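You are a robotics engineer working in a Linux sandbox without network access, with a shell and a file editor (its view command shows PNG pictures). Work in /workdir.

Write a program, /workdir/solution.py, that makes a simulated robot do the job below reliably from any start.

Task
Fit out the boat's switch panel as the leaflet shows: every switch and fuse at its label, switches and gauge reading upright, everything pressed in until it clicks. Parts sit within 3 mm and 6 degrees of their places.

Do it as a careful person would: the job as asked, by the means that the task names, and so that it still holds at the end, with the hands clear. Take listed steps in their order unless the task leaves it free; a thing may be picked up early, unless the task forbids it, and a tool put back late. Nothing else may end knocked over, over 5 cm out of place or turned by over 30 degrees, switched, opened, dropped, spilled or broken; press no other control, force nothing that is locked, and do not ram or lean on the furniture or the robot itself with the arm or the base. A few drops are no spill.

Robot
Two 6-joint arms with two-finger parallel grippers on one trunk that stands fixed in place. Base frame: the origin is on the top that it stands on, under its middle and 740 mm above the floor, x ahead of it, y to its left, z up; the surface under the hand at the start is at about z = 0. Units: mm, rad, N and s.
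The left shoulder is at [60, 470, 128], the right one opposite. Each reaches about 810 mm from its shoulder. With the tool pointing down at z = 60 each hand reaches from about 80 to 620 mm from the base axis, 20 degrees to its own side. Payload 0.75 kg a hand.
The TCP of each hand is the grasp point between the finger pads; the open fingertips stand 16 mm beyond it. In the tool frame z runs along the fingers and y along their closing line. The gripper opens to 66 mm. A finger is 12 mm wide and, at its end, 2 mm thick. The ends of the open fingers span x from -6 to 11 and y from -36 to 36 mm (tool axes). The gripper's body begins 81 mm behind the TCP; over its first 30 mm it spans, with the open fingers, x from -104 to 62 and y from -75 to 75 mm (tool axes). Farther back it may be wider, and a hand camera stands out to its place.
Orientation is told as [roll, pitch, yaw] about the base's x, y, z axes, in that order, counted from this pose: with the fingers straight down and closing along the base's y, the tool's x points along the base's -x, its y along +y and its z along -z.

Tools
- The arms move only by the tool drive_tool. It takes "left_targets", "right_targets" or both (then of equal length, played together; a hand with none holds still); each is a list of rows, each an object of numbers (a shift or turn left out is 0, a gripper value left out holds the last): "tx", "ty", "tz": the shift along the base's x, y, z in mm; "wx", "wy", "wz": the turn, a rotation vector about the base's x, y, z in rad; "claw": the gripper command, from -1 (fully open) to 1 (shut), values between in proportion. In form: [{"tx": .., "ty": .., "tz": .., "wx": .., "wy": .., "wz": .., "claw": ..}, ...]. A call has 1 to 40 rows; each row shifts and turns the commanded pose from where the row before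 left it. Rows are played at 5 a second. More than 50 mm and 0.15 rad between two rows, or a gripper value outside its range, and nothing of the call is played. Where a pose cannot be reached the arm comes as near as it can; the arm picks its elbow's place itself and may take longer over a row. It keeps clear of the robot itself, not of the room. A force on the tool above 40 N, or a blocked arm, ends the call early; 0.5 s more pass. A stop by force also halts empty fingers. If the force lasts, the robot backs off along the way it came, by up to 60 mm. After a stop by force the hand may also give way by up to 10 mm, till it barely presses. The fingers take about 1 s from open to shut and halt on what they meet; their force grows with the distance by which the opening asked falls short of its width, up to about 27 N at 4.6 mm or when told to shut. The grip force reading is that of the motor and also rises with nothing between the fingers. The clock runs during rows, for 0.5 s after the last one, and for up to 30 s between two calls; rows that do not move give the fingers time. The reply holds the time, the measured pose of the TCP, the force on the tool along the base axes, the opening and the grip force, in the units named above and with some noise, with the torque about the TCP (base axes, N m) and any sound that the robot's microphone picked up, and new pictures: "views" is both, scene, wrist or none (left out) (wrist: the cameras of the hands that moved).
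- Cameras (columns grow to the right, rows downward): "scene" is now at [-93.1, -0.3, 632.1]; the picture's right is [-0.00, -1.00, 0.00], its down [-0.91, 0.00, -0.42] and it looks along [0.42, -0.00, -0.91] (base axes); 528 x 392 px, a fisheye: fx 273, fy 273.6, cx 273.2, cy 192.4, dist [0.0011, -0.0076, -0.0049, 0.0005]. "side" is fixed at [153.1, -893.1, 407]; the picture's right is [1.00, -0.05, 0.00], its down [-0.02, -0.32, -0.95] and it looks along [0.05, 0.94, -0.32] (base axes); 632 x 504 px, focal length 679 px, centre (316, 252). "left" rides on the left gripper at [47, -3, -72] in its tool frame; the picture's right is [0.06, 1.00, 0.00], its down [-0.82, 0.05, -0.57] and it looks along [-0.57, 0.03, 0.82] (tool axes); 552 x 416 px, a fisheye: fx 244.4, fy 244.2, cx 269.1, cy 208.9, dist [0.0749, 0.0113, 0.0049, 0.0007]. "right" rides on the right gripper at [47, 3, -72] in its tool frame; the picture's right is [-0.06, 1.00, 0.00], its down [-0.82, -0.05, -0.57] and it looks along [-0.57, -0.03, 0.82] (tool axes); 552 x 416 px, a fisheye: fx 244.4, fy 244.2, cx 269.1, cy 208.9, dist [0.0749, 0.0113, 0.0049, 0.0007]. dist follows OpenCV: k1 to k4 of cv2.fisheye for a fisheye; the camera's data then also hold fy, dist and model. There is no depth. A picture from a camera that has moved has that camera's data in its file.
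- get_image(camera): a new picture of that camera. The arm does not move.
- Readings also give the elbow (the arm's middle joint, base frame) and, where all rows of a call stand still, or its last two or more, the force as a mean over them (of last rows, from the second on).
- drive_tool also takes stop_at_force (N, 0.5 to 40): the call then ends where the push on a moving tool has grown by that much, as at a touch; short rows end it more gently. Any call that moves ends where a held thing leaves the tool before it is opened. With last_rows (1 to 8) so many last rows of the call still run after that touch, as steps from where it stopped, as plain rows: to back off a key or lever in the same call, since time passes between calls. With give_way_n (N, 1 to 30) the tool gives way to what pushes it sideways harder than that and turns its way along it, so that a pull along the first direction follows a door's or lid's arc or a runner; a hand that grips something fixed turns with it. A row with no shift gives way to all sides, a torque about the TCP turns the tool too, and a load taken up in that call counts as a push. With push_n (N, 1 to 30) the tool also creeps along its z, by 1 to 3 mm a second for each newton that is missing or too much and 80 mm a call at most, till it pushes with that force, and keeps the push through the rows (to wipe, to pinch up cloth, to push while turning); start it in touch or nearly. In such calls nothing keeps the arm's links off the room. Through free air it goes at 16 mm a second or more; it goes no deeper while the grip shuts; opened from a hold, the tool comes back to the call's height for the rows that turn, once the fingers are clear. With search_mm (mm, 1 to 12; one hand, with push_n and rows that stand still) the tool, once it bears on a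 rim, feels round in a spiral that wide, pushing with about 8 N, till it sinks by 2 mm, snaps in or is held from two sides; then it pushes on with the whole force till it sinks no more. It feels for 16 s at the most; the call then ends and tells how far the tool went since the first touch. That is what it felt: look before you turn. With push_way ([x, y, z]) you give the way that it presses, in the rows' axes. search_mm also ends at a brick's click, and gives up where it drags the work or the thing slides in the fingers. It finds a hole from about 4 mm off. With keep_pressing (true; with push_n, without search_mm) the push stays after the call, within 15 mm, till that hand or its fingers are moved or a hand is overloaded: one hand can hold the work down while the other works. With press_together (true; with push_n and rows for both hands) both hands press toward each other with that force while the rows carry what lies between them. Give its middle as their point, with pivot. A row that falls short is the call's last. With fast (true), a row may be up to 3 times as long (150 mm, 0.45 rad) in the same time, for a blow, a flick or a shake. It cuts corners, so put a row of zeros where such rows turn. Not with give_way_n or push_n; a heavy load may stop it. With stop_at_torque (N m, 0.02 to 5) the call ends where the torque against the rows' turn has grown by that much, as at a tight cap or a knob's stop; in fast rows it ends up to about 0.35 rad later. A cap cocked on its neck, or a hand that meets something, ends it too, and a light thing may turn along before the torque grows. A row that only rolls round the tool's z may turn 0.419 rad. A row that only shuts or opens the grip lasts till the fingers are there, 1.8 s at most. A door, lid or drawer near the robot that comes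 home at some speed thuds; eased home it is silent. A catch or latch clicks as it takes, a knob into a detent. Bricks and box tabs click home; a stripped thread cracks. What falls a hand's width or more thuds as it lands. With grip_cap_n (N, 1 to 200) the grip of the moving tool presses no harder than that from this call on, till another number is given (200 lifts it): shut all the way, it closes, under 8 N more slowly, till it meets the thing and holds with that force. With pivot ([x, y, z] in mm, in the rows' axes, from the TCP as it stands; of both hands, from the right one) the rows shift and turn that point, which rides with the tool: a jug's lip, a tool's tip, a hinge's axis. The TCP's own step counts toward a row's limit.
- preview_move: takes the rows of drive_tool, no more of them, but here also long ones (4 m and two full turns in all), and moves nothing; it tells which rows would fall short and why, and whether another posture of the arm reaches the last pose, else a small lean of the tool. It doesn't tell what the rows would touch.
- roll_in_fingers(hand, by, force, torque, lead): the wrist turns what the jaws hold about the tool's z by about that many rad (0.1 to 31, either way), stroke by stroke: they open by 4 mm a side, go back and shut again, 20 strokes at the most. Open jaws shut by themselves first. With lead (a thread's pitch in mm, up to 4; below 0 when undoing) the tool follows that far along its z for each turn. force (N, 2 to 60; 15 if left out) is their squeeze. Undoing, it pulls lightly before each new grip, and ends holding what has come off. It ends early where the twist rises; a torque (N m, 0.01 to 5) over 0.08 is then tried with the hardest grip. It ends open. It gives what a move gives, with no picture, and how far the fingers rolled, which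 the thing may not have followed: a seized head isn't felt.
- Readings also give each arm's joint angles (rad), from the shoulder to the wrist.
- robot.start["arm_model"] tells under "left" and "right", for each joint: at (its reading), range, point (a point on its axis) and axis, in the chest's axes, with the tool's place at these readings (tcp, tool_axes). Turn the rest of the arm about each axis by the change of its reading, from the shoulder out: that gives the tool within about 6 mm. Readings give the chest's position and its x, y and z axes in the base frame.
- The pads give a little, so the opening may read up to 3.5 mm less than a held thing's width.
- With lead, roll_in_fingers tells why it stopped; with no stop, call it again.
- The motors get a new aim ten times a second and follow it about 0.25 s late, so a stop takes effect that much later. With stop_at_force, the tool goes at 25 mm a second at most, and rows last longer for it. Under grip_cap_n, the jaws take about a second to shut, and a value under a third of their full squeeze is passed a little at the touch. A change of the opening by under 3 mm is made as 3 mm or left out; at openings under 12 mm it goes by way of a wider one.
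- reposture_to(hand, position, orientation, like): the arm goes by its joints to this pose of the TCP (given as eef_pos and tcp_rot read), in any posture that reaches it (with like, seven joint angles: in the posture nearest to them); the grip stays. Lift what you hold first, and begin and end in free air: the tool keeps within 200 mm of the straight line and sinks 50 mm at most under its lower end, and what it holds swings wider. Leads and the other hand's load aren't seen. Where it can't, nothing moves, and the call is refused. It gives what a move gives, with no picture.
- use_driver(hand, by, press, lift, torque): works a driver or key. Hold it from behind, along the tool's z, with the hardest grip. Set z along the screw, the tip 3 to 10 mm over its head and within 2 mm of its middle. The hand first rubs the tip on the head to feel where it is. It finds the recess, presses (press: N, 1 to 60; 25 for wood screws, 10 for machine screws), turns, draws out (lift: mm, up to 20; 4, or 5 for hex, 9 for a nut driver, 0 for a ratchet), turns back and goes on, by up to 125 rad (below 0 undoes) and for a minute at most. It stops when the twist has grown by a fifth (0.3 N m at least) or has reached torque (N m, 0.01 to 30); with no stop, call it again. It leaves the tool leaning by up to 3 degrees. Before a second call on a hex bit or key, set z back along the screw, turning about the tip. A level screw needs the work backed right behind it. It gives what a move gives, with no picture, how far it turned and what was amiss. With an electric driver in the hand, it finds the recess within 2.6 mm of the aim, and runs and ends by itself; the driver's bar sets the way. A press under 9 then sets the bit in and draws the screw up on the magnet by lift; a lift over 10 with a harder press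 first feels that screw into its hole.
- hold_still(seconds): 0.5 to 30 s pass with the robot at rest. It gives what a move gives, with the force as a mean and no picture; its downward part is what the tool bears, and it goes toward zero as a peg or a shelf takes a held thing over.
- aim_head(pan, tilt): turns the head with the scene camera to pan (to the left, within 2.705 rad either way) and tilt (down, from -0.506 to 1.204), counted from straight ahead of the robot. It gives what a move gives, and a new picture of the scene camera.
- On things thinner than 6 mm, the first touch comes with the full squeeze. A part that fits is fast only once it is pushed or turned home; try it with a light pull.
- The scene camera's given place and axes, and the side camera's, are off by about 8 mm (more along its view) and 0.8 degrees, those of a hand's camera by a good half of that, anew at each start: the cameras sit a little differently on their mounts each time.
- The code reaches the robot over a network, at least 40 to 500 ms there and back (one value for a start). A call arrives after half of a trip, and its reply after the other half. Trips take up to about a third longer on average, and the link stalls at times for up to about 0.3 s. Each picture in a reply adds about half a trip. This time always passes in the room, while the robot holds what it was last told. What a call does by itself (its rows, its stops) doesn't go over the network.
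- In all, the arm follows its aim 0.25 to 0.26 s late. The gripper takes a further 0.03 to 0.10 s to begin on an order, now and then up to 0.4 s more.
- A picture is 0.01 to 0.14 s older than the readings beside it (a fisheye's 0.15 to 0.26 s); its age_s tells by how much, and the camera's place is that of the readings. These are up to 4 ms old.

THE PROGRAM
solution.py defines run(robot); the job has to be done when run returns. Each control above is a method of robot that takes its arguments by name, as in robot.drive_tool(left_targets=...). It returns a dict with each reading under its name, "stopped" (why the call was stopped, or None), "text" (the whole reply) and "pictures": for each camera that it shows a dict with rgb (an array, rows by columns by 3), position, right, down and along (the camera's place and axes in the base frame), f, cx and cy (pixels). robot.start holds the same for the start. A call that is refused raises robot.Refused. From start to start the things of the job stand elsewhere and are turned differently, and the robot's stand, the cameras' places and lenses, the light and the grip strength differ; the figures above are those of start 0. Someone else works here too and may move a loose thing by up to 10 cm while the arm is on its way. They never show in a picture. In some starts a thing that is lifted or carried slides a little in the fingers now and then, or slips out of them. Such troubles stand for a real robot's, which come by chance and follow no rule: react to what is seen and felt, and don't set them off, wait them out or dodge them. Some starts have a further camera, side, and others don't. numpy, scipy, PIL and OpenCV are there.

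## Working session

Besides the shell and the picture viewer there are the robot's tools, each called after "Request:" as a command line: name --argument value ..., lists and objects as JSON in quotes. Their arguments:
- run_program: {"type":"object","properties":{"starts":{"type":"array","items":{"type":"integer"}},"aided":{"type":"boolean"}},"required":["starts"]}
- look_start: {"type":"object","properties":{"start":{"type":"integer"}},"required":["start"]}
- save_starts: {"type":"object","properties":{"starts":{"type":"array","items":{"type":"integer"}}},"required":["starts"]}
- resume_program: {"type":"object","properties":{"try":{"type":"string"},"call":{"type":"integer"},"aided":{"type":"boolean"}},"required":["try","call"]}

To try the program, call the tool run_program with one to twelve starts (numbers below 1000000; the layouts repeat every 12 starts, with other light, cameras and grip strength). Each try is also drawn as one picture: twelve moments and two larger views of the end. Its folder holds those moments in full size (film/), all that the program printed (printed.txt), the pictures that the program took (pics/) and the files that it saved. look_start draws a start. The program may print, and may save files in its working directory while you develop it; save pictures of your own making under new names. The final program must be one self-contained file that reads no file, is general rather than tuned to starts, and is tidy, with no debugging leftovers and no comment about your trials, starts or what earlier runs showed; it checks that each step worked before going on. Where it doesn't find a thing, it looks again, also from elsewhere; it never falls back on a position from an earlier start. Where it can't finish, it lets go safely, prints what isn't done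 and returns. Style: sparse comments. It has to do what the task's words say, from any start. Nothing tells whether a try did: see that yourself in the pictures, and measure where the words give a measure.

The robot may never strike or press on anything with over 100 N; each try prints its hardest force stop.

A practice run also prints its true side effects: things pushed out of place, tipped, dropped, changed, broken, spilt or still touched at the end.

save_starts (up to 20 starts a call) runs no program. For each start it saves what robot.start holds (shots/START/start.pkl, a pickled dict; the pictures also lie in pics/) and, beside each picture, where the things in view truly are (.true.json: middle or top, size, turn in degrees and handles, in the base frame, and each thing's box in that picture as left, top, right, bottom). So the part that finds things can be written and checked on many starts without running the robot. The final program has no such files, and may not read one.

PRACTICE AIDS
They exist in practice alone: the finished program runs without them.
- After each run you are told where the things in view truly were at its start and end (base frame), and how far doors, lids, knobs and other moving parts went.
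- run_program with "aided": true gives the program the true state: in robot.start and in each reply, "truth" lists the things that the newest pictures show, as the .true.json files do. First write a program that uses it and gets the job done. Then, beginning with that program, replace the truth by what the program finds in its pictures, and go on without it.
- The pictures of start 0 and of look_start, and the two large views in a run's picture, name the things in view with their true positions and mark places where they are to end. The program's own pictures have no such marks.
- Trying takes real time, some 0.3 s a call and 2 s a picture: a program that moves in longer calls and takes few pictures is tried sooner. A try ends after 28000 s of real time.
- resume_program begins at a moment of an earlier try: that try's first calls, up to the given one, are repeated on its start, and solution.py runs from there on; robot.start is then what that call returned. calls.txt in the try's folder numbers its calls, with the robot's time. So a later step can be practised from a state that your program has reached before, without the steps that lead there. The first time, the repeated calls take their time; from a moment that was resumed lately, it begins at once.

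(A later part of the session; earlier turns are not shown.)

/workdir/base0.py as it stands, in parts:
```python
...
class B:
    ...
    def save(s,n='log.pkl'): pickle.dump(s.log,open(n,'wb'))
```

Request:
run_program --starts '[504,505,506,507,508,509,510,511,512,513,514,515]'

```text
start 504: the program ran to its end; ended at 1044 s after 591 calls; force stops 0; side effects: none; picture: runs/048_start504/film.png
truly, at the start (base frame, mm): red rocker switch middle [89.0, 114.0, 18.0], turned -53.0 degrees; white rocker switch middle [101.0, 169.0, 18.0], turned -85.0 degrees; blue rocker switch middle [118.0, 238.0, 18.0], turned -56.0 degrees; green rocker switch middle [321.0, 84.0, 18.0], turned -105.0 degrees; yellow rocker switch middle [329.0, 135.0, 18.0], turned -108.0 degrees; orange fuse middle [213.0, -266.0, 17.0], turned -94.0 degrees; purple fuse middle [281.0, -271.0, 17.0], turned -94.0 degrees; red fuse middle [146.0, -262.0, 17.0], turned -94.0 degrees; yellow fuse middle [247.0, -269.0, 17.0], turned -94.0 degrees; blue fuse middle [180.0, -264.0, 17.0], turned -94.0 degrees; volt gauge middle [164.0, -344.0, 17.0], turned -104.0 degrees; power outlet middle [223.0, -339.0, 20.0], turned -101.0 degrees; rubber dust cap middle [335.0, -349.0, 12.0], turned -66.0 degrees; fuse stand middle [213.0, -266.0, 7.0], turned -4.0 degrees
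truly, at the end (base frame, mm): red rocker switch middle [225.0, 72.0, 46.0], turned -90.0 degrees; white rocker switch middle [225.0, 30.0, 46.0], turned -90.0 degrees; blue rocker switch middle [225.0, -12.0, 46.0], turned -90.0 degrees; green rocker switch middle [225.0, -54.0, 46.0], turned -90.0 degrees; yellow rocker switch middle [225.0, -96.0, 46.0], turned -90.0 degrees; orange fuse middle [183.0, 72.0, 59.0], turned -90.0 degrees; purple fuse middle [183.0, 30.0, 59.0], turned -90.0 degrees; red fuse middle [183.0, -12.0, 59.0], turned -90.0 degrees; yellow fuse middle [183.0, -54.0, 59.0], turned -90.0 degrees; blue fuse middle [183.0, -96.0, 59.0], turned -89.0 degrees; volt gauge middle [244.0, -148.0, 41.0], turned -88.0 degrees; power outlet middle [186.0, -148.0, 38.0], turned -57.0 degrees; rubber dust cap middle [186.0, -148.0, 61.0], turned 100.0 degrees; fuse stand middle [213.0, -266.0, 7.0], turned -4.0 degrees; motor rotor middle [235.0, -840.0, 50.0], turned -80.0 degrees
The panel is fitted out.

start 505: the program ran to its end; ended at 915 s after 598 calls; force stops 0; side effects: none; picture: runs/048_start505/film.png
truly, at the start (base frame, mm): red rocker switch middle [134.0, 267.0, 18.0], turned -124.0 degrees; white rocker switch middle [40.0, 123.0, 18.0], turned -74.0 degrees; blue rocker switch middle [241.0, 224.0, 18.0], turned -105.0 degrees; green rocker switch middle [215.0, 166.0, 18.0], turned -108.0 degrees; yellow rocker switch middle [316.0, 211.0, 18.0], turned -112.0 degrees; orange fuse middle [197.0, -246.0, 17.0], turned -96.0 degrees; purple fuse middle [265.0, -253.0, 17.0], turned -96.0 degrees; red fuse middle [129.0, -239.0, 17.0], turned -96.0 degrees; yellow fuse middle [231.0, -250.0,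 17.0], turned -96.0 degrees; blue fuse middle [163.0, -243.0, 17.0], turned -96.0 degrees; volt gauge middle [46.0, -306.0, 17.0], turned -98.0 degrees; power outlet middle [162.0, -354.0, 20.0], turned -84.0 degrees; rubber dust cap middle [246.0, -346.0, 12.0], turned -97.0 degrees; switch panel leaflet middle [486.0, -136.0, 133.0], turned -74.0 degrees; fuse stand middle [197.0, -246.0, 7.0], turned -6.0 degrees
truly, at the end (base frame, mm): red rocker switch middle [225.0, 72.0, 46.0], turned -90.0 degrees; white rocker switch middle [225.0, 30.0, 46.0], turned -90.0 degrees; blue rocker switch middle [225.0, -12.0, 46.0], turned -91.0 degrees; green rocker switch middle [225.0, -54.0, 46.0], turned -90.0 degrees; yellow rocker switch middle [225.0, -96.0, 46.0], turned -90.0 degrees; orange fuse middle [183.0, 72.0, 59.0], turned -90.0 degrees; purple fuse middle [183.0, 30.0, 59.0], turned -90.0 degrees; red fuse middle [183.0, -12.0, 59.0], turned -90.0 degrees; yellow fuse middle [183.0, -54.0, 59.0], turned -90.0 degrees; blue fuse middle [183.0, -96.0, 59.0], turned -90.0 degrees; volt gauge middle [244.0, -148.0, 41.0], turned -90.0 degrees; power outlet middle [186.0, -148.0, 38.0], turned 67.0 degrees; rubber dust cap middle [186.0, -148.0, 61.0], turned -82.0 degrees; fuse stand middle [197.0, -246.0, 7.0], turned -6.0 degrees; switch panel leaflet middle [486.0, -136.0, 133.0], turned -74.0 degrees; motor rotor middle [235.0, -840.0, 50.0], turned -80.0 degrees
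The panel is fitted out.

start 506: the program ran to its end; ended at 1067 s after 640 calls; force stops 0; side effects: none; picture: runs/048_start506/film.png
truly, at the start (base frame, mm): red rocker switch middle [162.0, 300.0, 18.0], turned -124.0 degrees; white rocker switch middle [90.0, 181.0, 18.0], turned -69.0 degrees; blue rocker switch middle [169.0, 203.0, 18.0], turned -62.0 degrees; green rocker switch middle [357.0, 109.0, 18.0], turned -88.0 degrees; yellow rocker switch middle [300.0, 186.0, 18.0], turned -94.0 degrees; orange fuse middle [347.0, -171.0, 17.0], turned -76.0 degrees; purple fuse middle [413.0, -154.0, 17.0], turned -76.0 degrees; red fuse middle [281.0, -188.0, 17.0], turned -76.0 degrees; yellow fuse middle [380.0, -163.0, 17.0], turned -76.0 degrees; blue fuse middle [314.0, -180.0, 17.0], turned -76.0 degrees; volt gauge middle [195.0, -316.0, 17.0], turned -107.0 degrees; power outlet middle [174.0, -234.0, 20.0], turned -122.0 degrees; rubber dust cap middle [437.0, -301.0, 12.0], turned -60.0 degrees; fuse stand middle [347.0, -172.0, 7.0], turned 14.0 degrees; switch panel leaflet middle [601.0, 56.0, 133.0], turned -93.0 degrees
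truly, at the end (base frame, mm): red rocker switch middle [275.0, 122.0, 46.0], turned -90.0 degrees; white rocker switch middle [275.0, 80.0, 46.0], turned -90.0 degrees; blue rocker switch middle [275.0, 38.0, 46.0], turned -90.0 degrees; green rocker switch middle [275.0, -4.0, 46.0], turned -90.0 degrees; yellow rocker switch middle [275.0, -46.0, 46.0], turned -90.0 degrees; orange fuse middle [233.0, 122.0, 59.0], turned -89.0 degrees; purple fuse middle [233.0, 80.0, 59.0], turned -90.0 degrees; red fuse middle [233.0, 38.0, 59.0], turned -90.0 degrees; yellow fuse middle [233.0, -4.0, 59.0], turned -90.0 degrees; blue fuse middle [233.0, -46.0, 59.0], turned -90.0 degrees; volt gauge middle [294.0, -98.0, 41.0], turned -90.0 degrees; power outlet middle [236.0, -98.0, 38.0], turned -90.0 degrees; rubber dust cap middle [236.0, -98.0, 61.0], turned 76.0 degrees; fuse stand middle [358.0, -169.0, 7.0], turned 14.0 degrees; motor rotor middle [285.0, -790.0, 50.0], turned -80.0 degrees; rotor holder middle [285.0, -820.0, 10.0], turned -90.0 degrees
The panel is fitted out.

start 507: the program ran to its end; ended at 1119 s after 672 calls; force stops 0; side effects: none; picture: runs/048_start507/film.png
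truly, at the start (base frame, mm): red rocker switch middle [35.0, 196.0, 18.0], turned -93.0 degrees; white rocker switch middle [-3.0, 147.0, 18.0], turned -69.0 degrees; blue rocker switch middle [143.0, 278.0, 18.0], turned -93.0 degrees; green rocker switch middle [118.0, 223.0, 18.0], turned -86.0 degrees; yellow rocker switch middle [273.0, 130.0, 18.0], turned -113.0 degrees; orange fuse middle [189.0, -191.0, 17.0], turned -93.0 degrees; purple fuse middle [257.0, -194.0, 17.0], turned -93.0 degrees; red fuse middle [121.0, -188.0, 17.0], turned -93.0 degrees; yellow fuse middle [223.0, -192.0, 17.0], turned -93.0 degrees; blue fuse middle [155.0, -189.0, 17.0], turned -93.0 degrees; volt gauge middle [46.0, -222.0, 17.0], turned -58.0 degrees; power outlet middle [100.0, -312.0, 20.0], turned -78.0 degrees; rubber dust cap middle [260.0, -280.0, 12.0], turned -87.0 degrees; switch panel leaflet middle [467.0, -39.0, 133.0], turned -90.0 degrees; fuse stand middle [189.0, -191.0, 7.0], turned -3.0 degrees
truly, at the end (base frame, mm): red rocker switch middle [175.0, 122.0, 46.0], turned -90.0 degrees; white rocker switch middle [175.0, 80.0, 46.0], turned -90.0 degrees; blue rocker switch middle [175.0, 38.0, 46.0], turned -90.0 degrees; green rocker switch middle [175.0, -4.0, 46.0], turned -90.0 degrees; yellow rocker switch middle [175.0, -46.0, 46.0], turned -90.0 degrees; orange fuse middle [133.0, 122.0, 59.0], turned -90.0 degrees; purple fuse middle [133.0, 80.0, 59.0], turned -90.0 degrees; red fuse middle [133.0, 38.0, 59.0], turned -91.0 degrees; yellow fuse middle [133.0, -4.0, 59.0], turned -90.0 degrees; blue fuse middle [133.0, -46.0, 59.0], turned -90.0 degrees; volt gauge middle [194.0, -98.0, 41.0], turned -91.0 degrees; power outlet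 middle [136.0, -98.0, 38.0], turned 71.0 degrees; rubber dust cap middle [136.0, -98.0, 61.0], turned -162.0 degrees; fuse stand middle [189.0, -189.0, 7.0], turned -2.0 degrees; motor rotor middle [185.0, -790.0, 50.0], turned -80.0 degrees; rotor holder middle [185.0, -820.0, 10.0], turned -90.0 degrees
Trying again: there is no grip for the gauge.
The panel is fitted out.

start 508: the program ran to its end; ended at 1074 s after 649 calls; force stops 0; side effects: none; picture: runs/048_start508/film.png
truly, at the start (base frame, mm): red rocker switch middle [62.0, 230.0, 18.0], turned -123.0 degrees; white rocker switch middle [73.0, 99.0, 18.0], turned -129.0 degrees; blue rocker switch middle [301.0, 117.0, 18.0], turned -80.0 degrees; green rocker switch middle [204.0, 139.0, 18.0], turned -85.0 degrees; yellow rocker switch middle [384.0, 163.0, 18.0], turned -98.0 degrees; orange fuse middle [275.0, -236.0, 17.0], turned -93.0 degrees; purple fuse middle [343.0, -239.0, 17.0], turned -93.0 degrees; red fuse middle [207.0, -232.0, 17.0], turned -93.0 degrees; yellow fuse middle [309.0, -237.0, 17.0], turned -93.0 degrees; blue fuse middle [241.0, -234.0, 17.0], turned -93.0 degrees; volt gauge middle [42.0, -247.0, 17.0], turned -49.0 degrees; power outlet middle [156.0, -345.0, 17.0], turned -51.0 degrees; rubber dust cap middle [415.0, -318.0, 12.0], turned -99.0 degrees; switch panel leaflet middle [545.0, 28.0, 133.0], turned -96.0 degrees; fuse stand middle [275.0, -236.0, 7.0], turned -3.0 degrees
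truly, at the end (base frame, mm): red rocker switch middle [225.0, 72.0, 46.0], turned -90.0 degrees; white rocker switch middle [225.0, 30.0, 46.0], turned -90.0 degrees; blue rocker switch middle [225.0, -12.0, 46.0], turned -90.0 degrees; green rocker switch middle [225.0, -54.0, 46.0], turned -90.0 degrees; yellow rocker switch middle [225.0, -96.0, 46.0], turned -90.0 degrees; orange fuse middle [183.0, 72.0, 59.0], turned -90.0 degrees; purple fuse middle [183.0, 30.0, 59.0], turned -90.0 degrees; red fuse middle [183.0, -12.0, 59.0], turned -90.0 degrees; yellow fuse middle [183.0, -54.0, 59.0], turned -91.0 degrees; blue fuse middle [183.0, -96.0, 59.0], turned -90.0 degrees; volt gauge middle [244.0, -148.0, 41.0], turned -90.0 degrees; power outlet middle [186.0, -148.0, 38.0], turned 31.0 degrees; rubber dust cap middle [186.0, -148.0, 61.0], turned -8.0 degrees; fuse stand middle [276.0, -237.0, 7.0], turned -2.0 degrees; motor rotor middle [235.0, -840.0, 50.0], turned -80.0 degrees
The panel is fitted out.

start 509: the program ran to its end; ended at 1187 s after 637 calls; force stops 0; side effects: none; picture: runs/048_start509/film.png
truly, at the start (base frame, mm): red rocker switch middle [47.0, 262.0, 18.0], turned -85.0 degrees; white rocker switch middle [0.0, 216.0, 18.0], turned -99.0 degrees; blue rocker switch middle [156.0, 317.0, 18.0], turned -88.0 degrees; green rocker switch middle [118.0, 211.0, 18.0], turned -113.0 degrees; yellow rocker switch middle [304.0, 216.0, 18.0], turned -74.0 degrees; orange fuse middle [158.0, -201.0, 17.0], turned -90.0 degrees; purple fuse middle [226.0, -201.0, 17.0], turned -90.0 degrees; red fuse middle [90.0, -201.0, 17.0], turned -90.0 degrees; yellow fuse middle [192.0, -201.0, 17.0],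 turned -90.0 degrees; blue fuse middle [124.0, -201.0, 17.0], turned -90.0 degrees; volt gauge middle [-6.0, -164.0, 17.0], turned -116.0 degrees; power outlet middle [84.0, -320.0, 20.0], turned -96.0 degrees; rubber dust cap middle [204.0, -306.0, 12.0], turned -117.0 degrees; switch panel leaflet middle [448.0, -77.0, 133.0], turned -80.0 degrees; fuse stand middle [158.0, -201.0, 7.0], turned 0.0 degrees
truly, at the end (base frame, mm): red rocker switch middle [175.0, 122.0, 46.0], turned -90.0 degrees; white rocker switch middle [175.0, 80.0, 46.0], turned -90.0 degrees; blue rocker switch middle [175.0, 38.0, 46.0], turned -90.0 degrees; green rocker switch middle [175.0, -4.0, 46.0], turned -90.0 degrees; yellow rocker switch middle [175.0, -46.0, 46.0], turned -90.0 degrees; orange fuse middle [133.0, 122.0, 59.0], turned -90.0 degrees; purple fuse middle [133.0, 80.0, 59.0], turned -90.0 degrees; red fuse middle [133.0, 38.0, 59.0], turned -90.0 degrees; yellow fuse middle [133.0, -4.0, 60.0], turned -90.0 degrees; blue fuse middle [133.0, -46.0, 59.0], turned -90.0 degrees; volt gauge middle [194.0, -98.0, 41.0], turned -90.0 degrees; power outlet middle [136.0, -98.0, 38.0], turned 84.0 degrees; rubber dust cap middle [136.0, -98.0, 61.0], turned 110.0 degrees; fuse stand middle [161.0, -200.0, 7.0], turned 0.0 degrees; motor rotor middle [185.0, -790.0, 50.0], turned -80.0 degrees; switch panel leaflet middle [448.0, -77.0, 133.0], turned -80.0 degrees
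The panel is fitted out.

start 510: the program ran to its end; ended at 984 s after 642 calls; force stops 0; side effects: none; picture: runs/048_start510/film.png
truly, at the start (base frame, mm): red rocker switch middle [291.0, -181.0, 18.0], turned 69.0 degrees; white rocker switch middle [214.0, -262.0, 18.0], turned 69.0 degrees; blue rocker switch middle [67.0, -305.0, 18.0], turned 83.0 degrees; green rocker switch middle [220.0, -199.0, 18.0], turned 110.0 degrees; yellow rocker switch middle [3.0, -138.0, 18.0], turned 111.0 degrees; orange fuse middle [221.0, 201.0, 17.0], turned 82.0 degrees; purple fuse middle [154.0, 210.0, 17.0], turned 82.0 degrees; red fuse middle [289.0, 192.0, 17.0], turned 82.0 degrees; yellow fuse middle [188.0, 206.0, 17.0], turned 82.0 degrees; blue fuse middle [255.0, 196.0, 17.0], turned 82.0 degrees; volt gauge middle [78.0, 225.0, 17.0], turned 135.0 degrees; power outlet middle [163.0, 285.0, 20.0], turned 61.0 degrees; rubber dust cap middle [10.0, 252.0, 12.0], turned 60.0 degrees; fuse stand middle [221.0, 201.0, 7.0], turned 172.0 degrees
truly, at the end (base frame, mm): red rocker switch middle [125.0, -122.0, 46.0], turned 90.0 degrees; white rocker switch middle [125.0, -80.0, 46.0], turned 90.0 degrees; blue rocker switch middle [125.0, -38.0, 46.0], turned 90.0 degrees; green rocker switch middle [125.0, 4.0, 46.0], turned 91.0 degrees; yellow rocker switch middle [125.0, 46.0, 46.0], turned 90.0 degrees; orange fuse middle [167.0, -122.0, 59.0], turned 90.0 degrees; purple fuse middle [167.0, -80.0, 59.0], turned 90.0 degrees; red fuse middle [167.0, -38.0, 59.0], turned 90.0 degrees; yellow fuse middle [167.0, 4.0, 59.0], turned 91.0 degrees; blue fuse middle [167.0, 46.0, 59.0], turned 90.0 degrees; volt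 gauge middle [106.0, 98.0, 41.0], turned 89.0 degrees; power outlet middle [164.0, 98.0, 38.0], turned 77.0 degrees; rubber dust cap middle [164.0, 98.0, 61.0], turned -180.0 degrees; fuse stand middle [221.0, 200.0, 7.0], turned 172.0 degrees; motor rotor middle [115.0, 790.0, 50.0], turned 100.0 degrees
The panel is fitted out.

start 511: the program ran to its end; ended at 868 s after 564 calls; force stops 0; side effects: none; picture: runs/048_start511/film.png
truly, at the start (base frame, mm): red rocker switch middle [43.0, 233.0, 18.0], turned -108.0 degrees; white rocker switch middle [134.0, 162.0, 18.0], turned -94.0 degrees; blue rocker switch middle [320.0, 93.0, 18.0], turned -101.0 degrees; green rocker switch middle [319.0, 40.0, 18.0], turned -55.0 degrees; yellow rocker switch middle [261.0, 218.0, 18.0], turned -79.0 degrees; orange fuse middle [210.0, -258.0, 17.0], turned -85.0 degrees; purple fuse middle [278.0, -252.0, 17.0], turned -85.0 degrees; red fuse middle [142.0, -263.0, 17.0], turned -85.0 degrees; yellow fuse middle [244.0, -255.0, 17.0], turned -85.0 degrees; blue fuse middle [176.0, -260.0, 17.0], turned -85.0 degrees; volt gauge middle [54.0, -236.0, 17.0], turned -112.0 degrees; power outlet middle [210.0, -326.0, 20.0], turned -84.0 degrees; rubber dust cap middle [275.0, -386.0, 12.0], turned -98.0 degrees; fuse stand middle [210.0, -258.0, 7.0], turned 5.0 degrees; switch panel leaflet middle [504.0, -169.0, 133.0], turned -103.0 degrees
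truly, at the end (base frame, mm): red rocker switch middle [225.0, 72.0, 46.0], turned -90.0 degrees; white rocker switch middle [225.0, 30.0, 46.0], turned -90.0 degrees; blue rocker switch middle [225.0, -12.0, 46.0], turned -90.0 degrees; green rocker switch middle [225.0, -54.0, 46.0], turned -90.0 degrees; yellow rocker switch middle [225.0, -96.0, 46.0], turned -91.0 degrees; orange fuse middle [183.0, 72.0, 59.0], turned -90.0 degrees; purple fuse middle [183.0, 30.0, 59.0], turned -90.0 degrees; red fuse middle [183.0, -12.0, 59.0], turned -91.0 degrees; yellow fuse middle [183.0, -54.0, 59.0], turned -90.0 degrees; blue fuse middle [183.0, -96.0, 59.0], turned -90.0 degrees; volt gauge middle [244.0, -148.0, 41.0], turned -91.0 degrees; power outlet middle [186.0, -148.0, 38.0], turned -116.0 degrees; rubber dust cap middle [186.0, -148.0, 61.0], turned -27.0 degrees; fuse stand middle [216.0, -256.0, 7.0], turned 5.0 degrees; switch panel leaflet middle [504.0, -169.0, 133.0], turned -103.0 degrees; motor rotor middle [235.0, -840.0, 50.0], turned -80.0 degrees
The panel is fitted out.

start 512: the program ran to its end; ended at 1032 s after 626 calls; force stops 0; side effects: none; picture: runs/048_start512/film.png
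truly, at the start (base frame, mm): red rocker switch middle [24.0, 207.0, 18.0], turned -68.0 degrees; white rocker switch middle [23.0, 146.0, 18.0], turned -94.0 degrees; blue rocker switch middle [107.0, 245.0, 18.0], turned -109.0 degrees; green rocker switch middle [185.0, 216.0, 18.0], turned -108.0 degrees; yellow rocker switch middle [294.0, 97.0, 18.0], turned -57.0 degrees; orange fuse middle [207.0, -195.0, 17.0], turned -99.0 degrees; purple fuse middle [274.0, -206.0, 17.0], turned -99.0 degrees; red fuse middle [140.0, -184.0, 17.0], turned -99.0 degrees; yellow fuse middle [240.0, -200.0, 17.0], turned -99.0 degrees; blue fuse middle [173.0, -189.0, 17.0], turned -99.0 degrees; volt gauge middle [61.0, -169.0, 17.0], turned -70.0 degrees; power outlet middle [54.0, -269.0, 20.0], turned -62.0 degrees; rubber dust cap middle [135.0, -333.0, 12.0], turned -95.0 degrees; switch panel leaflet middle [497.0, -37.0, 133.0], turned -97.0 degrees; fuse stand middle [207.0, -195.0, 7.0], turned -9.0 degrees
truly, at the end (base frame, mm): red rocker switch middle [175.0, 122.0, 46.0], turned -90.0 degrees; white rocker switch middle [175.0, 80.0, 46.0], turned -90.0 degrees; blue rocker switch middle [175.0, 38.0, 46.0], turned -90.0 degrees; green rocker switch middle [175.0, -4.0, 46.0], turned -90.0 degrees; yellow rocker switch middle [175.0, -46.0, 46.0], turned -90.0 degrees; orange fuse middle [133.0, 122.0, 59.0], turned -90.0 degrees; purple fuse middle [133.0, 80.0, 59.0], turned -90.0 degrees; red fuse middle [133.0, 38.0, 59.0], turned -90.0 degrees; yellow fuse middle [133.0, -4.0, 59.0], turned -90.0 degrees; blue fuse middle [133.0, -46.0, 59.0], turned -91.0 degrees; volt gauge middle [194.0, -98.0, 41.0], turned -90.0 degrees; power outlet middle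 [136.0, -98.0, 38.0], turned 58.0 degrees; rubber dust cap middle [136.0, -98.0, 61.0], turned 55.0 degrees; fuse stand middle [205.0, -193.0, 7.0], turned -10.0 degrees; motor rotor middle [185.0, -790.0, 50.0], turned -80.0 degrees; rotor holder middle [185.0, -820.0, 10.0], turned -90.0 degrees
The panel is fitted out.

start 513: the program ran to its end; ended at 1121 s after 664 calls; force stops 0; side effects: panel meter is still touched; picture: runs/048_start513/film.png
truly, at the start (base frame, mm): red rocker switch middle [190.0, -283.0, 18.0], turned 91.0 degrees; white rocker switch middle [305.0, -112.0, 18.0], turned 109.0 degrees; blue rocker switch middle [180.0, -233.0, 18.0], turned 122.0 degrees; green rocker switch middle [229.0, -107.0, 18.0], turned 103.0 degrees; yellow rocker switch middle [87.0, -226.0, 18.0], turned 63.0 degrees; orange fuse middle [174.0, 188.0, 17.0], turned 96.0 degrees; purple fuse middle [106.0, 181.0, 17.0], turned 96.0 degrees; red fuse middle [241.0, 195.0, 17.0], turned 96.0 degrees; yellow fuse middle [140.0, 185.0, 17.0], turned 96.0 degrees; blue fuse middle [208.0, 192.0, 17.0], turned 96.0 degrees; volt gauge middle [200.0, 267.0, 17.0], turned 64.0 degrees; power outlet middle [-5.0, 226.0, 20.0], turned 124.0 degrees; rubber dust cap middle [85.0, 267.0, 12.0], turned 70.0 degrees; fuse stand middle [174.0, 188.0, 7.0], turned -174.0 degrees
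truly, at the end (base frame, mm): red rocker switch middle [125.0, -122.0, 46.0], turned 90.0 degrees; white rocker switch middle [125.0, -80.0, 46.0], turned 90.0 degrees; blue rocker switch middle [125.0, -38.0, 46.0], turned 90.0 degrees; green rocker switch middle [125.0, 4.0, 46.0], turned 90.0 degrees; yellow rocker switch middle [125.0, 46.0, 46.0], turned 90.0 degrees; orange fuse middle [167.0, -122.0, 59.0], turned 90.0 degrees; purple fuse middle [167.0, -80.0, 59.0], turned 90.0 degrees; red fuse middle [167.0, -38.0, 59.0], turned 90.0 degrees; yellow fuse middle [167.0, 4.0, 59.0], turned 90.0 degrees; blue fuse middle [167.0, 46.0, 59.0], turned 89.0 degrees; volt gauge middle [113.0, 103.0, 95.0], turned 97.0 degrees; power outlet middle [-5.0, 226.0, 20.0], turned 124.0 degrees; rubber dust cap middle [85.0, 267.0, 12.0], turned 70.0 degrees; fuse stand middle [171.0, 188.0, 7.0], turned -174.0 degrees; switch panel leaflet middle [-211.0, -13.0, 133.0], turned 93.0 degrees
Trying again: the gauge sits askew in the fingers.
Trying again: there is no room to set the gauge down.
Trying again: there is no room to set the gauge down.
Trying again: there is no room to set the gauge down.
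Trying again: there is no room to set the gauge down.
Trying again: there is no room to set the gauge down.
Trying again: there is no room to set the gauge down.
Trying again: there is no room to set the gauge down.
Trying again: there is no room to set the gauge down.
Trying again: there is no room to set the gauge down.
Trying again: there is no room to set the gauge down.
Trying again: there is no room to set the gauge down.
Stopped: there is no room to set the gauge down.
While withdrawing: there is no room to set the gauge down.
While withdrawing: there is no room to set the gauge down.
While withdrawing: there is no room to set the gauge down.
Not fitted: gauge, outlet, dust cap.

start 514: the program ran to its end; ended at 963 s after 605 calls; force stops 0; side effects: none; picture: runs/048_start514/film.png
truly, at the start (base frame, mm): red rocker switch middle [69.0, 167.0, 18.0], turned -110.0 degrees; white rocker switch middle [175.0, 201.0, 18.0], turned -71.0 degrees; blue rocker switch middle [300.0, 231.0, 18.0], turned -90.0 degrees; green rocker switch middle [245.0, 152.0, 18.0], turned -60.0 degrees; yellow rocker switch middle [312.0, 129.0, 18.0], turned -121.0 degrees; orange fuse middle [143.0, -234.0, 17.0], turned -99.0 degrees; purple fuse middle [210.0, -244.0, 17.0], turned -99.0 degrees; red fuse middle [76.0, -223.0, 17.0], turned -99.0 degrees; yellow fuse middle [177.0, -239.0, 17.0], turned -99.0 degrees; blue fuse middle [109.0, -229.0, 17.0], turned -99.0 degrees; volt gauge middle [173.0, -336.0, 17.0], turned -75.0 degrees; power outlet middle [299.0, -260.0, 20.0], turned -114.0 degrees; rubber dust cap middle [312.0, -347.0, 12.0], turned -104.0 degrees; fuse stand middle [143.0, -234.0, 7.0], turned -9.0 degrees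; switch panel leaflet middle [513.0, -105.0, 133.0], turned -79.0 degrees
truly, at the end (base frame, mm): red rocker switch middle [225.0, 72.0, 46.0], turned -90.0 degrees; white rocker switch middle [225.0, 30.0, 46.0], turned -90.0 degrees; blue rocker switch middle [225.0, -12.0, 46.0], turned -90.0 degrees; green rocker switch middle [225.0, -54.0, 46.0], turned -90.0 degrees; yellow rocker switch middle [225.0, -96.0, 46.0], turned -91.0 degrees; orange fuse middle [183.0, 72.0, 59.0], turned -90.0 degrees; purple fuse middle [183.0, 30.0, 59.0], turned -90.0 degrees; red fuse middle [183.0, -12.0, 59.0], turned -90.0 degrees; yellow fuse middle [183.0, -54.0, 59.0], turned -90.0 degrees; blue fuse middle [183.0, -96.0, 59.0], turned -90.0 degrees; volt gauge middle [244.0, -148.0, 41.0], turned -90.0 degrees; power outlet middle [186.0, -148.0, 38.0], turned 83.0 degrees; rubber dust cap middle [186.0, -148.0, 61.0], turned 91.0 degrees; fuse stand middle [146.0, -234.0, 7.0], turned -8.0 degrees; switch panel leaflet middle [513.0, -105.0, 133.0], turned -79.0 degrees; motor rotor middle [235.0, -840.0, 50.0], turned -80.0 degrees
Trying again: the fingers have missed the green switch.
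The panel is fitted out.

start 515: the program ran to its end; ended at 1163 s after 622 calls; force stops 0; side effects: none; picture: runs/048_start515/film.png
truly, at the start (base frame, mm): red rocker switch middle [49.0, 226.0, 18.0], turned -94.0 degrees; white rocker switch middle [162.0, 168.0, 18.0], turned -107.0 degrees; blue rocker switch middle [309.0, 226.0, 18.0], turned -124.0 degrees; green rocker switch middle [320.0, 76.0, 18.0], turned -89.0 degrees; yellow rocker switch middle [407.0, 134.0, 18.0], turned -85.0 degrees; orange fuse middle [217.0, -239.0, 17.0], turned -95.0 degrees; purple fuse middle [285.0, -246.0, 17.0], turned -95.0 degrees; red fuse middle [150.0, -233.0, 17.0], turned -95.0 degrees; yellow fuse middle [251.0, -243.0, 17.0], turned -95.0 degrees; blue fuse middle [183.0, -236.0, 17.0], turned -95.0 degrees; volt gauge middle [131.0, -325.0, 17.0], turned -65.0 degrees; power outlet middle [210.0, -378.0, 20.0], turned -95.0 degrees; rubber dust cap middle [321.0, -307.0, 12.0], turned -106.0 degrees; switch panel leaflet middle [510.0, -170.0, 133.0], turned -104.0 degrees; fuse stand middle [217.0, -239.0, 7.0], turned -5.0 degrees
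truly, at the end (base frame, mm): red rocker switch middle [225.0, 72.0, 46.0], turned -90.0 degrees; white rocker switch middle [225.0, 30.0, 46.0], turned -90.0 degrees; blue rocker switch middle [225.0, -12.0, 46.0], turned -90.0 degrees; green rocker switch middle [225.0, -54.0, 46.0], turned -90.0 degrees; yellow rocker switch middle [225.0, -96.0, 46.0], turned -90.0 degrees; orange fuse middle [183.0, 72.0, 59.0], turned -90.0 degrees; purple fuse middle [183.0, 30.0, 59.0], turned -90.0 degrees; red fuse middle [183.0, -12.0, 59.0], turned -90.0 degrees; yellow fuse middle [183.0, -54.0, 59.0], turned -90.0 degrees; blue fuse middle [183.0, -96.0, 59.0], turned -90.0 degrees; volt gauge middle [244.0, -148.0, 41.0], turned -91.0 degrees; power outlet middle [186.0, -148.0, 38.0], turned 129.0 degrees; rubber dust cap middle [186.0, -148.0, 61.0], turned -92.0 degrees; fuse stand middle [215.0, -240.0, 7.0], turned -5.0 degrees; switch panel leaflet middle [510.0, -170.0, 133.0], turned -104.0 degrees; motor rotor middle [235.0, -840.0, 50.0], turned -80.0 degrees
The panel is fitted out.
```

```bash
cd /workdir && cat > lastpics.py <<'E'
import sys,glob
from PIL import Image,ImageDraw
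run,a,b=sys.argv[1],int(sys.argv[2]),int(sys.argv[3])
n=lambda f:int(f.split('/')[-1].split('_')[0])
fs=sorted(glob.glob(f'runs/{run}/pics/*.png'),key=n)[a:b or None]
im=Image.new('RGB',(3*552,(len(fs)+2)//3*330))
for i,f in enumerate(fs):
    p=Image.open(f).crop((0,0,552,330)); ImageDraw.Draw(p).text((5,5),f.split('/')[-1],fill='yellow'); im.paste(p,(i%3*552,i//3*330))
im.save('v/a.png')
E
python3 lastpics.py 048_start513 -6 0; grep -v preview runs/048_start513/calls.txt | tail -42 | head -26 | tr '\n' ';'; grep -c preview runs/048_start513/calls.txt
```

```text
623 1056.3 s drive_tool;624 1057.9 s drive_tool;625 1059.5 s drive_tool;626 1061.1 s drive_tool;627 1062.7 s drive_tool;628 1064.4 s drive_tool;629 1066.0 s drive_tool;630 1067.6 s drive_tool;631 1069.2 s drive_tool;632 1071.2 s drive_tool;633 1072.6 s drive_tool;634 1074.0 s drive_tool;635 1075.6 s drive_tool;636 1077.2 s drive_tool;637 1078.8 s drive_tool;638 1080.0 s drive_tool;639 1082.3 s drive_tool;640 1083.9 s drive_tool;641 1085.7 s drive_tool;642 1087.5 s drive_tool;643 1089.1 s drive_tool;644 1090.7 s drive_tool;645 1092.3 s drive_tool;646 1094.3 s drive_tool;647 1095.7 s drive_tool;648 1097.1 s drive_tool;108
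```

View /workdir/v/a.png

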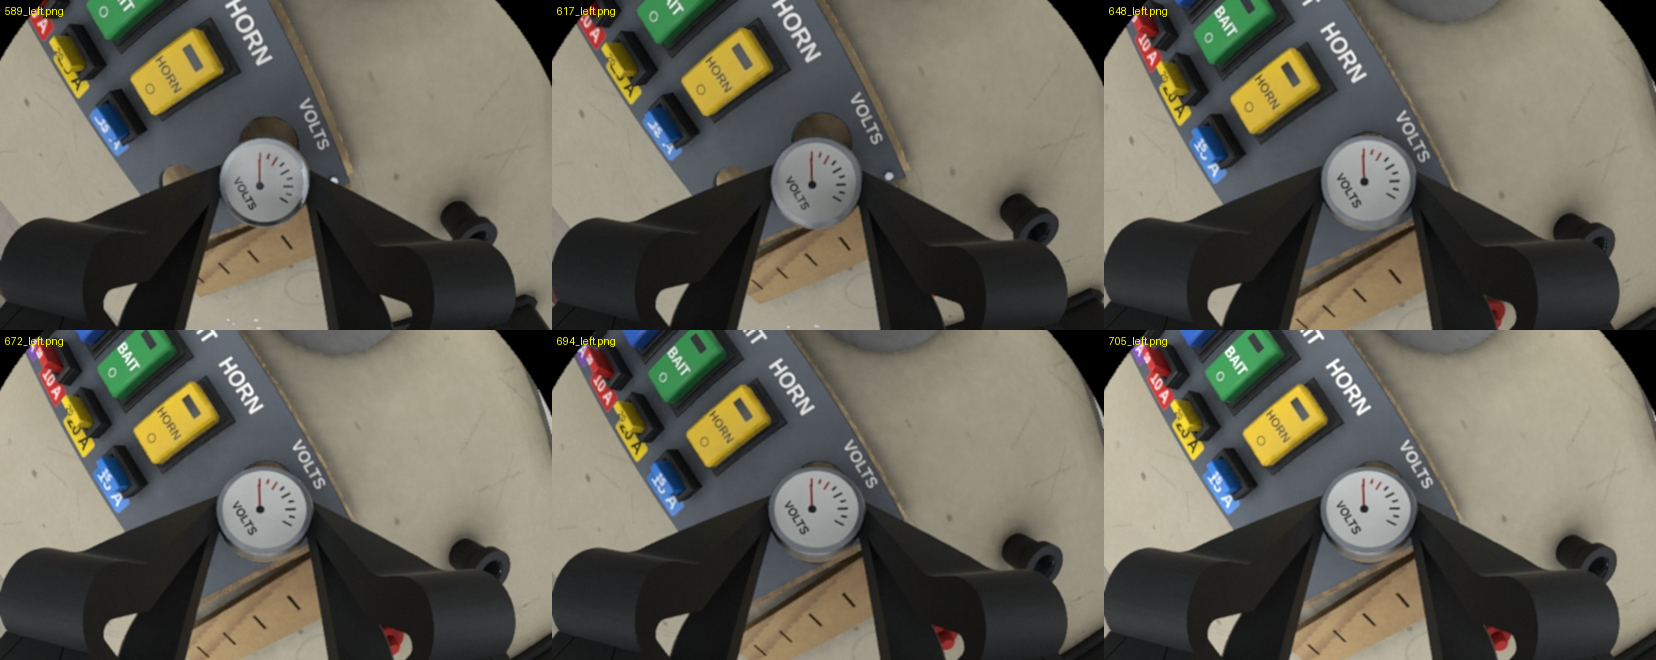

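```bash
cd /workdir && ls && wc -l src/*.py && cat build.sh && ls runs | tail -20
```

```text
b1.py
b2.py
base0.py
build.sh
cal1.pkl
cal1.py
cal2.py
cal3.py
cal4.py
cand_036.py
cand_041.py
cand_048.py
chk.py
d1.py
d2.py
d3.py
debug.py
dev.py
dev_head.txt
e1.py
e2.py
e3.py
e4.py
e5.py
ed.py
ex10.py
ex11.py
ex12.py
ex13.py
ex2.py
ex3.py
ex4.py
ex5.py
ex6.py
ex7.py
ex8.py
ex9.py
exlib.py
explore.py
fs.py
g1.py
g10.py
g11.py
g12.py
g2.py
g3.py
g4.py
g5.py
g6.py
g7.py
g8.py
g9.py
good_032.py
h1.py
h2.py
h3.py
h4.py
h5.py
inj.sh
inject.py
k1.py
k2.py
k3.py
k4.py
k5.py
kin0.py
lastpics.py
ld.py
lg.sh
lt.py
m_fing.py
m_fing2.py
m_fing3.py
m_panel.py
m_panel2.py
m_parts.py
m_parts2.py
mont.py
mount0.pkl
o1.txt
o2.txt
off.py
p1.py
panel0.pkl
panel1.pkl
patches
pics
plot.py
quiet.py
resume_tail.py
runs
sec.sh
shots
solution.py
src
src_032
src_pre_tidy
start0
stub_eyes.py
t1.py
t2.py
t3.py
t4.py
t5.py
t6.py
t7.py
t8.py
t_bl.py
t_k.py
t_st.py
tr.py
v
vis0.py
zoom.py
    97 src/a_geom.py
   240 src/b_vision.py
   152 src/c_models.py
    56 src/d_kin.py
   249 src/e_arm.py
   184 src/f_parts.py
   162 src/g_plan.py
   270 src/h_find.py
   214 src/i_eyes.py
   336 src/j_job.py
  1960 total
#!/bin/bash
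cd /workdir
if [ "$1" = final ]; then cat src/[a-j]_*.py | grep -v '#D$' > solution.py; else cat src/[a-j]_*.py debug.py > solution.py; fi
python3 -c "import ast;ast.parse(open('solution.py').read())" && wc -l solution.py
045_start6
045_start8
046_start2
046_start5
046_start9
047_start0
047_start10
047_start7
048_start504
048_start505
048_start506
048_start507
048_start508
048_start509
048_start510
048_start511
048_start512
048_start513
048_start514
048_start515
```

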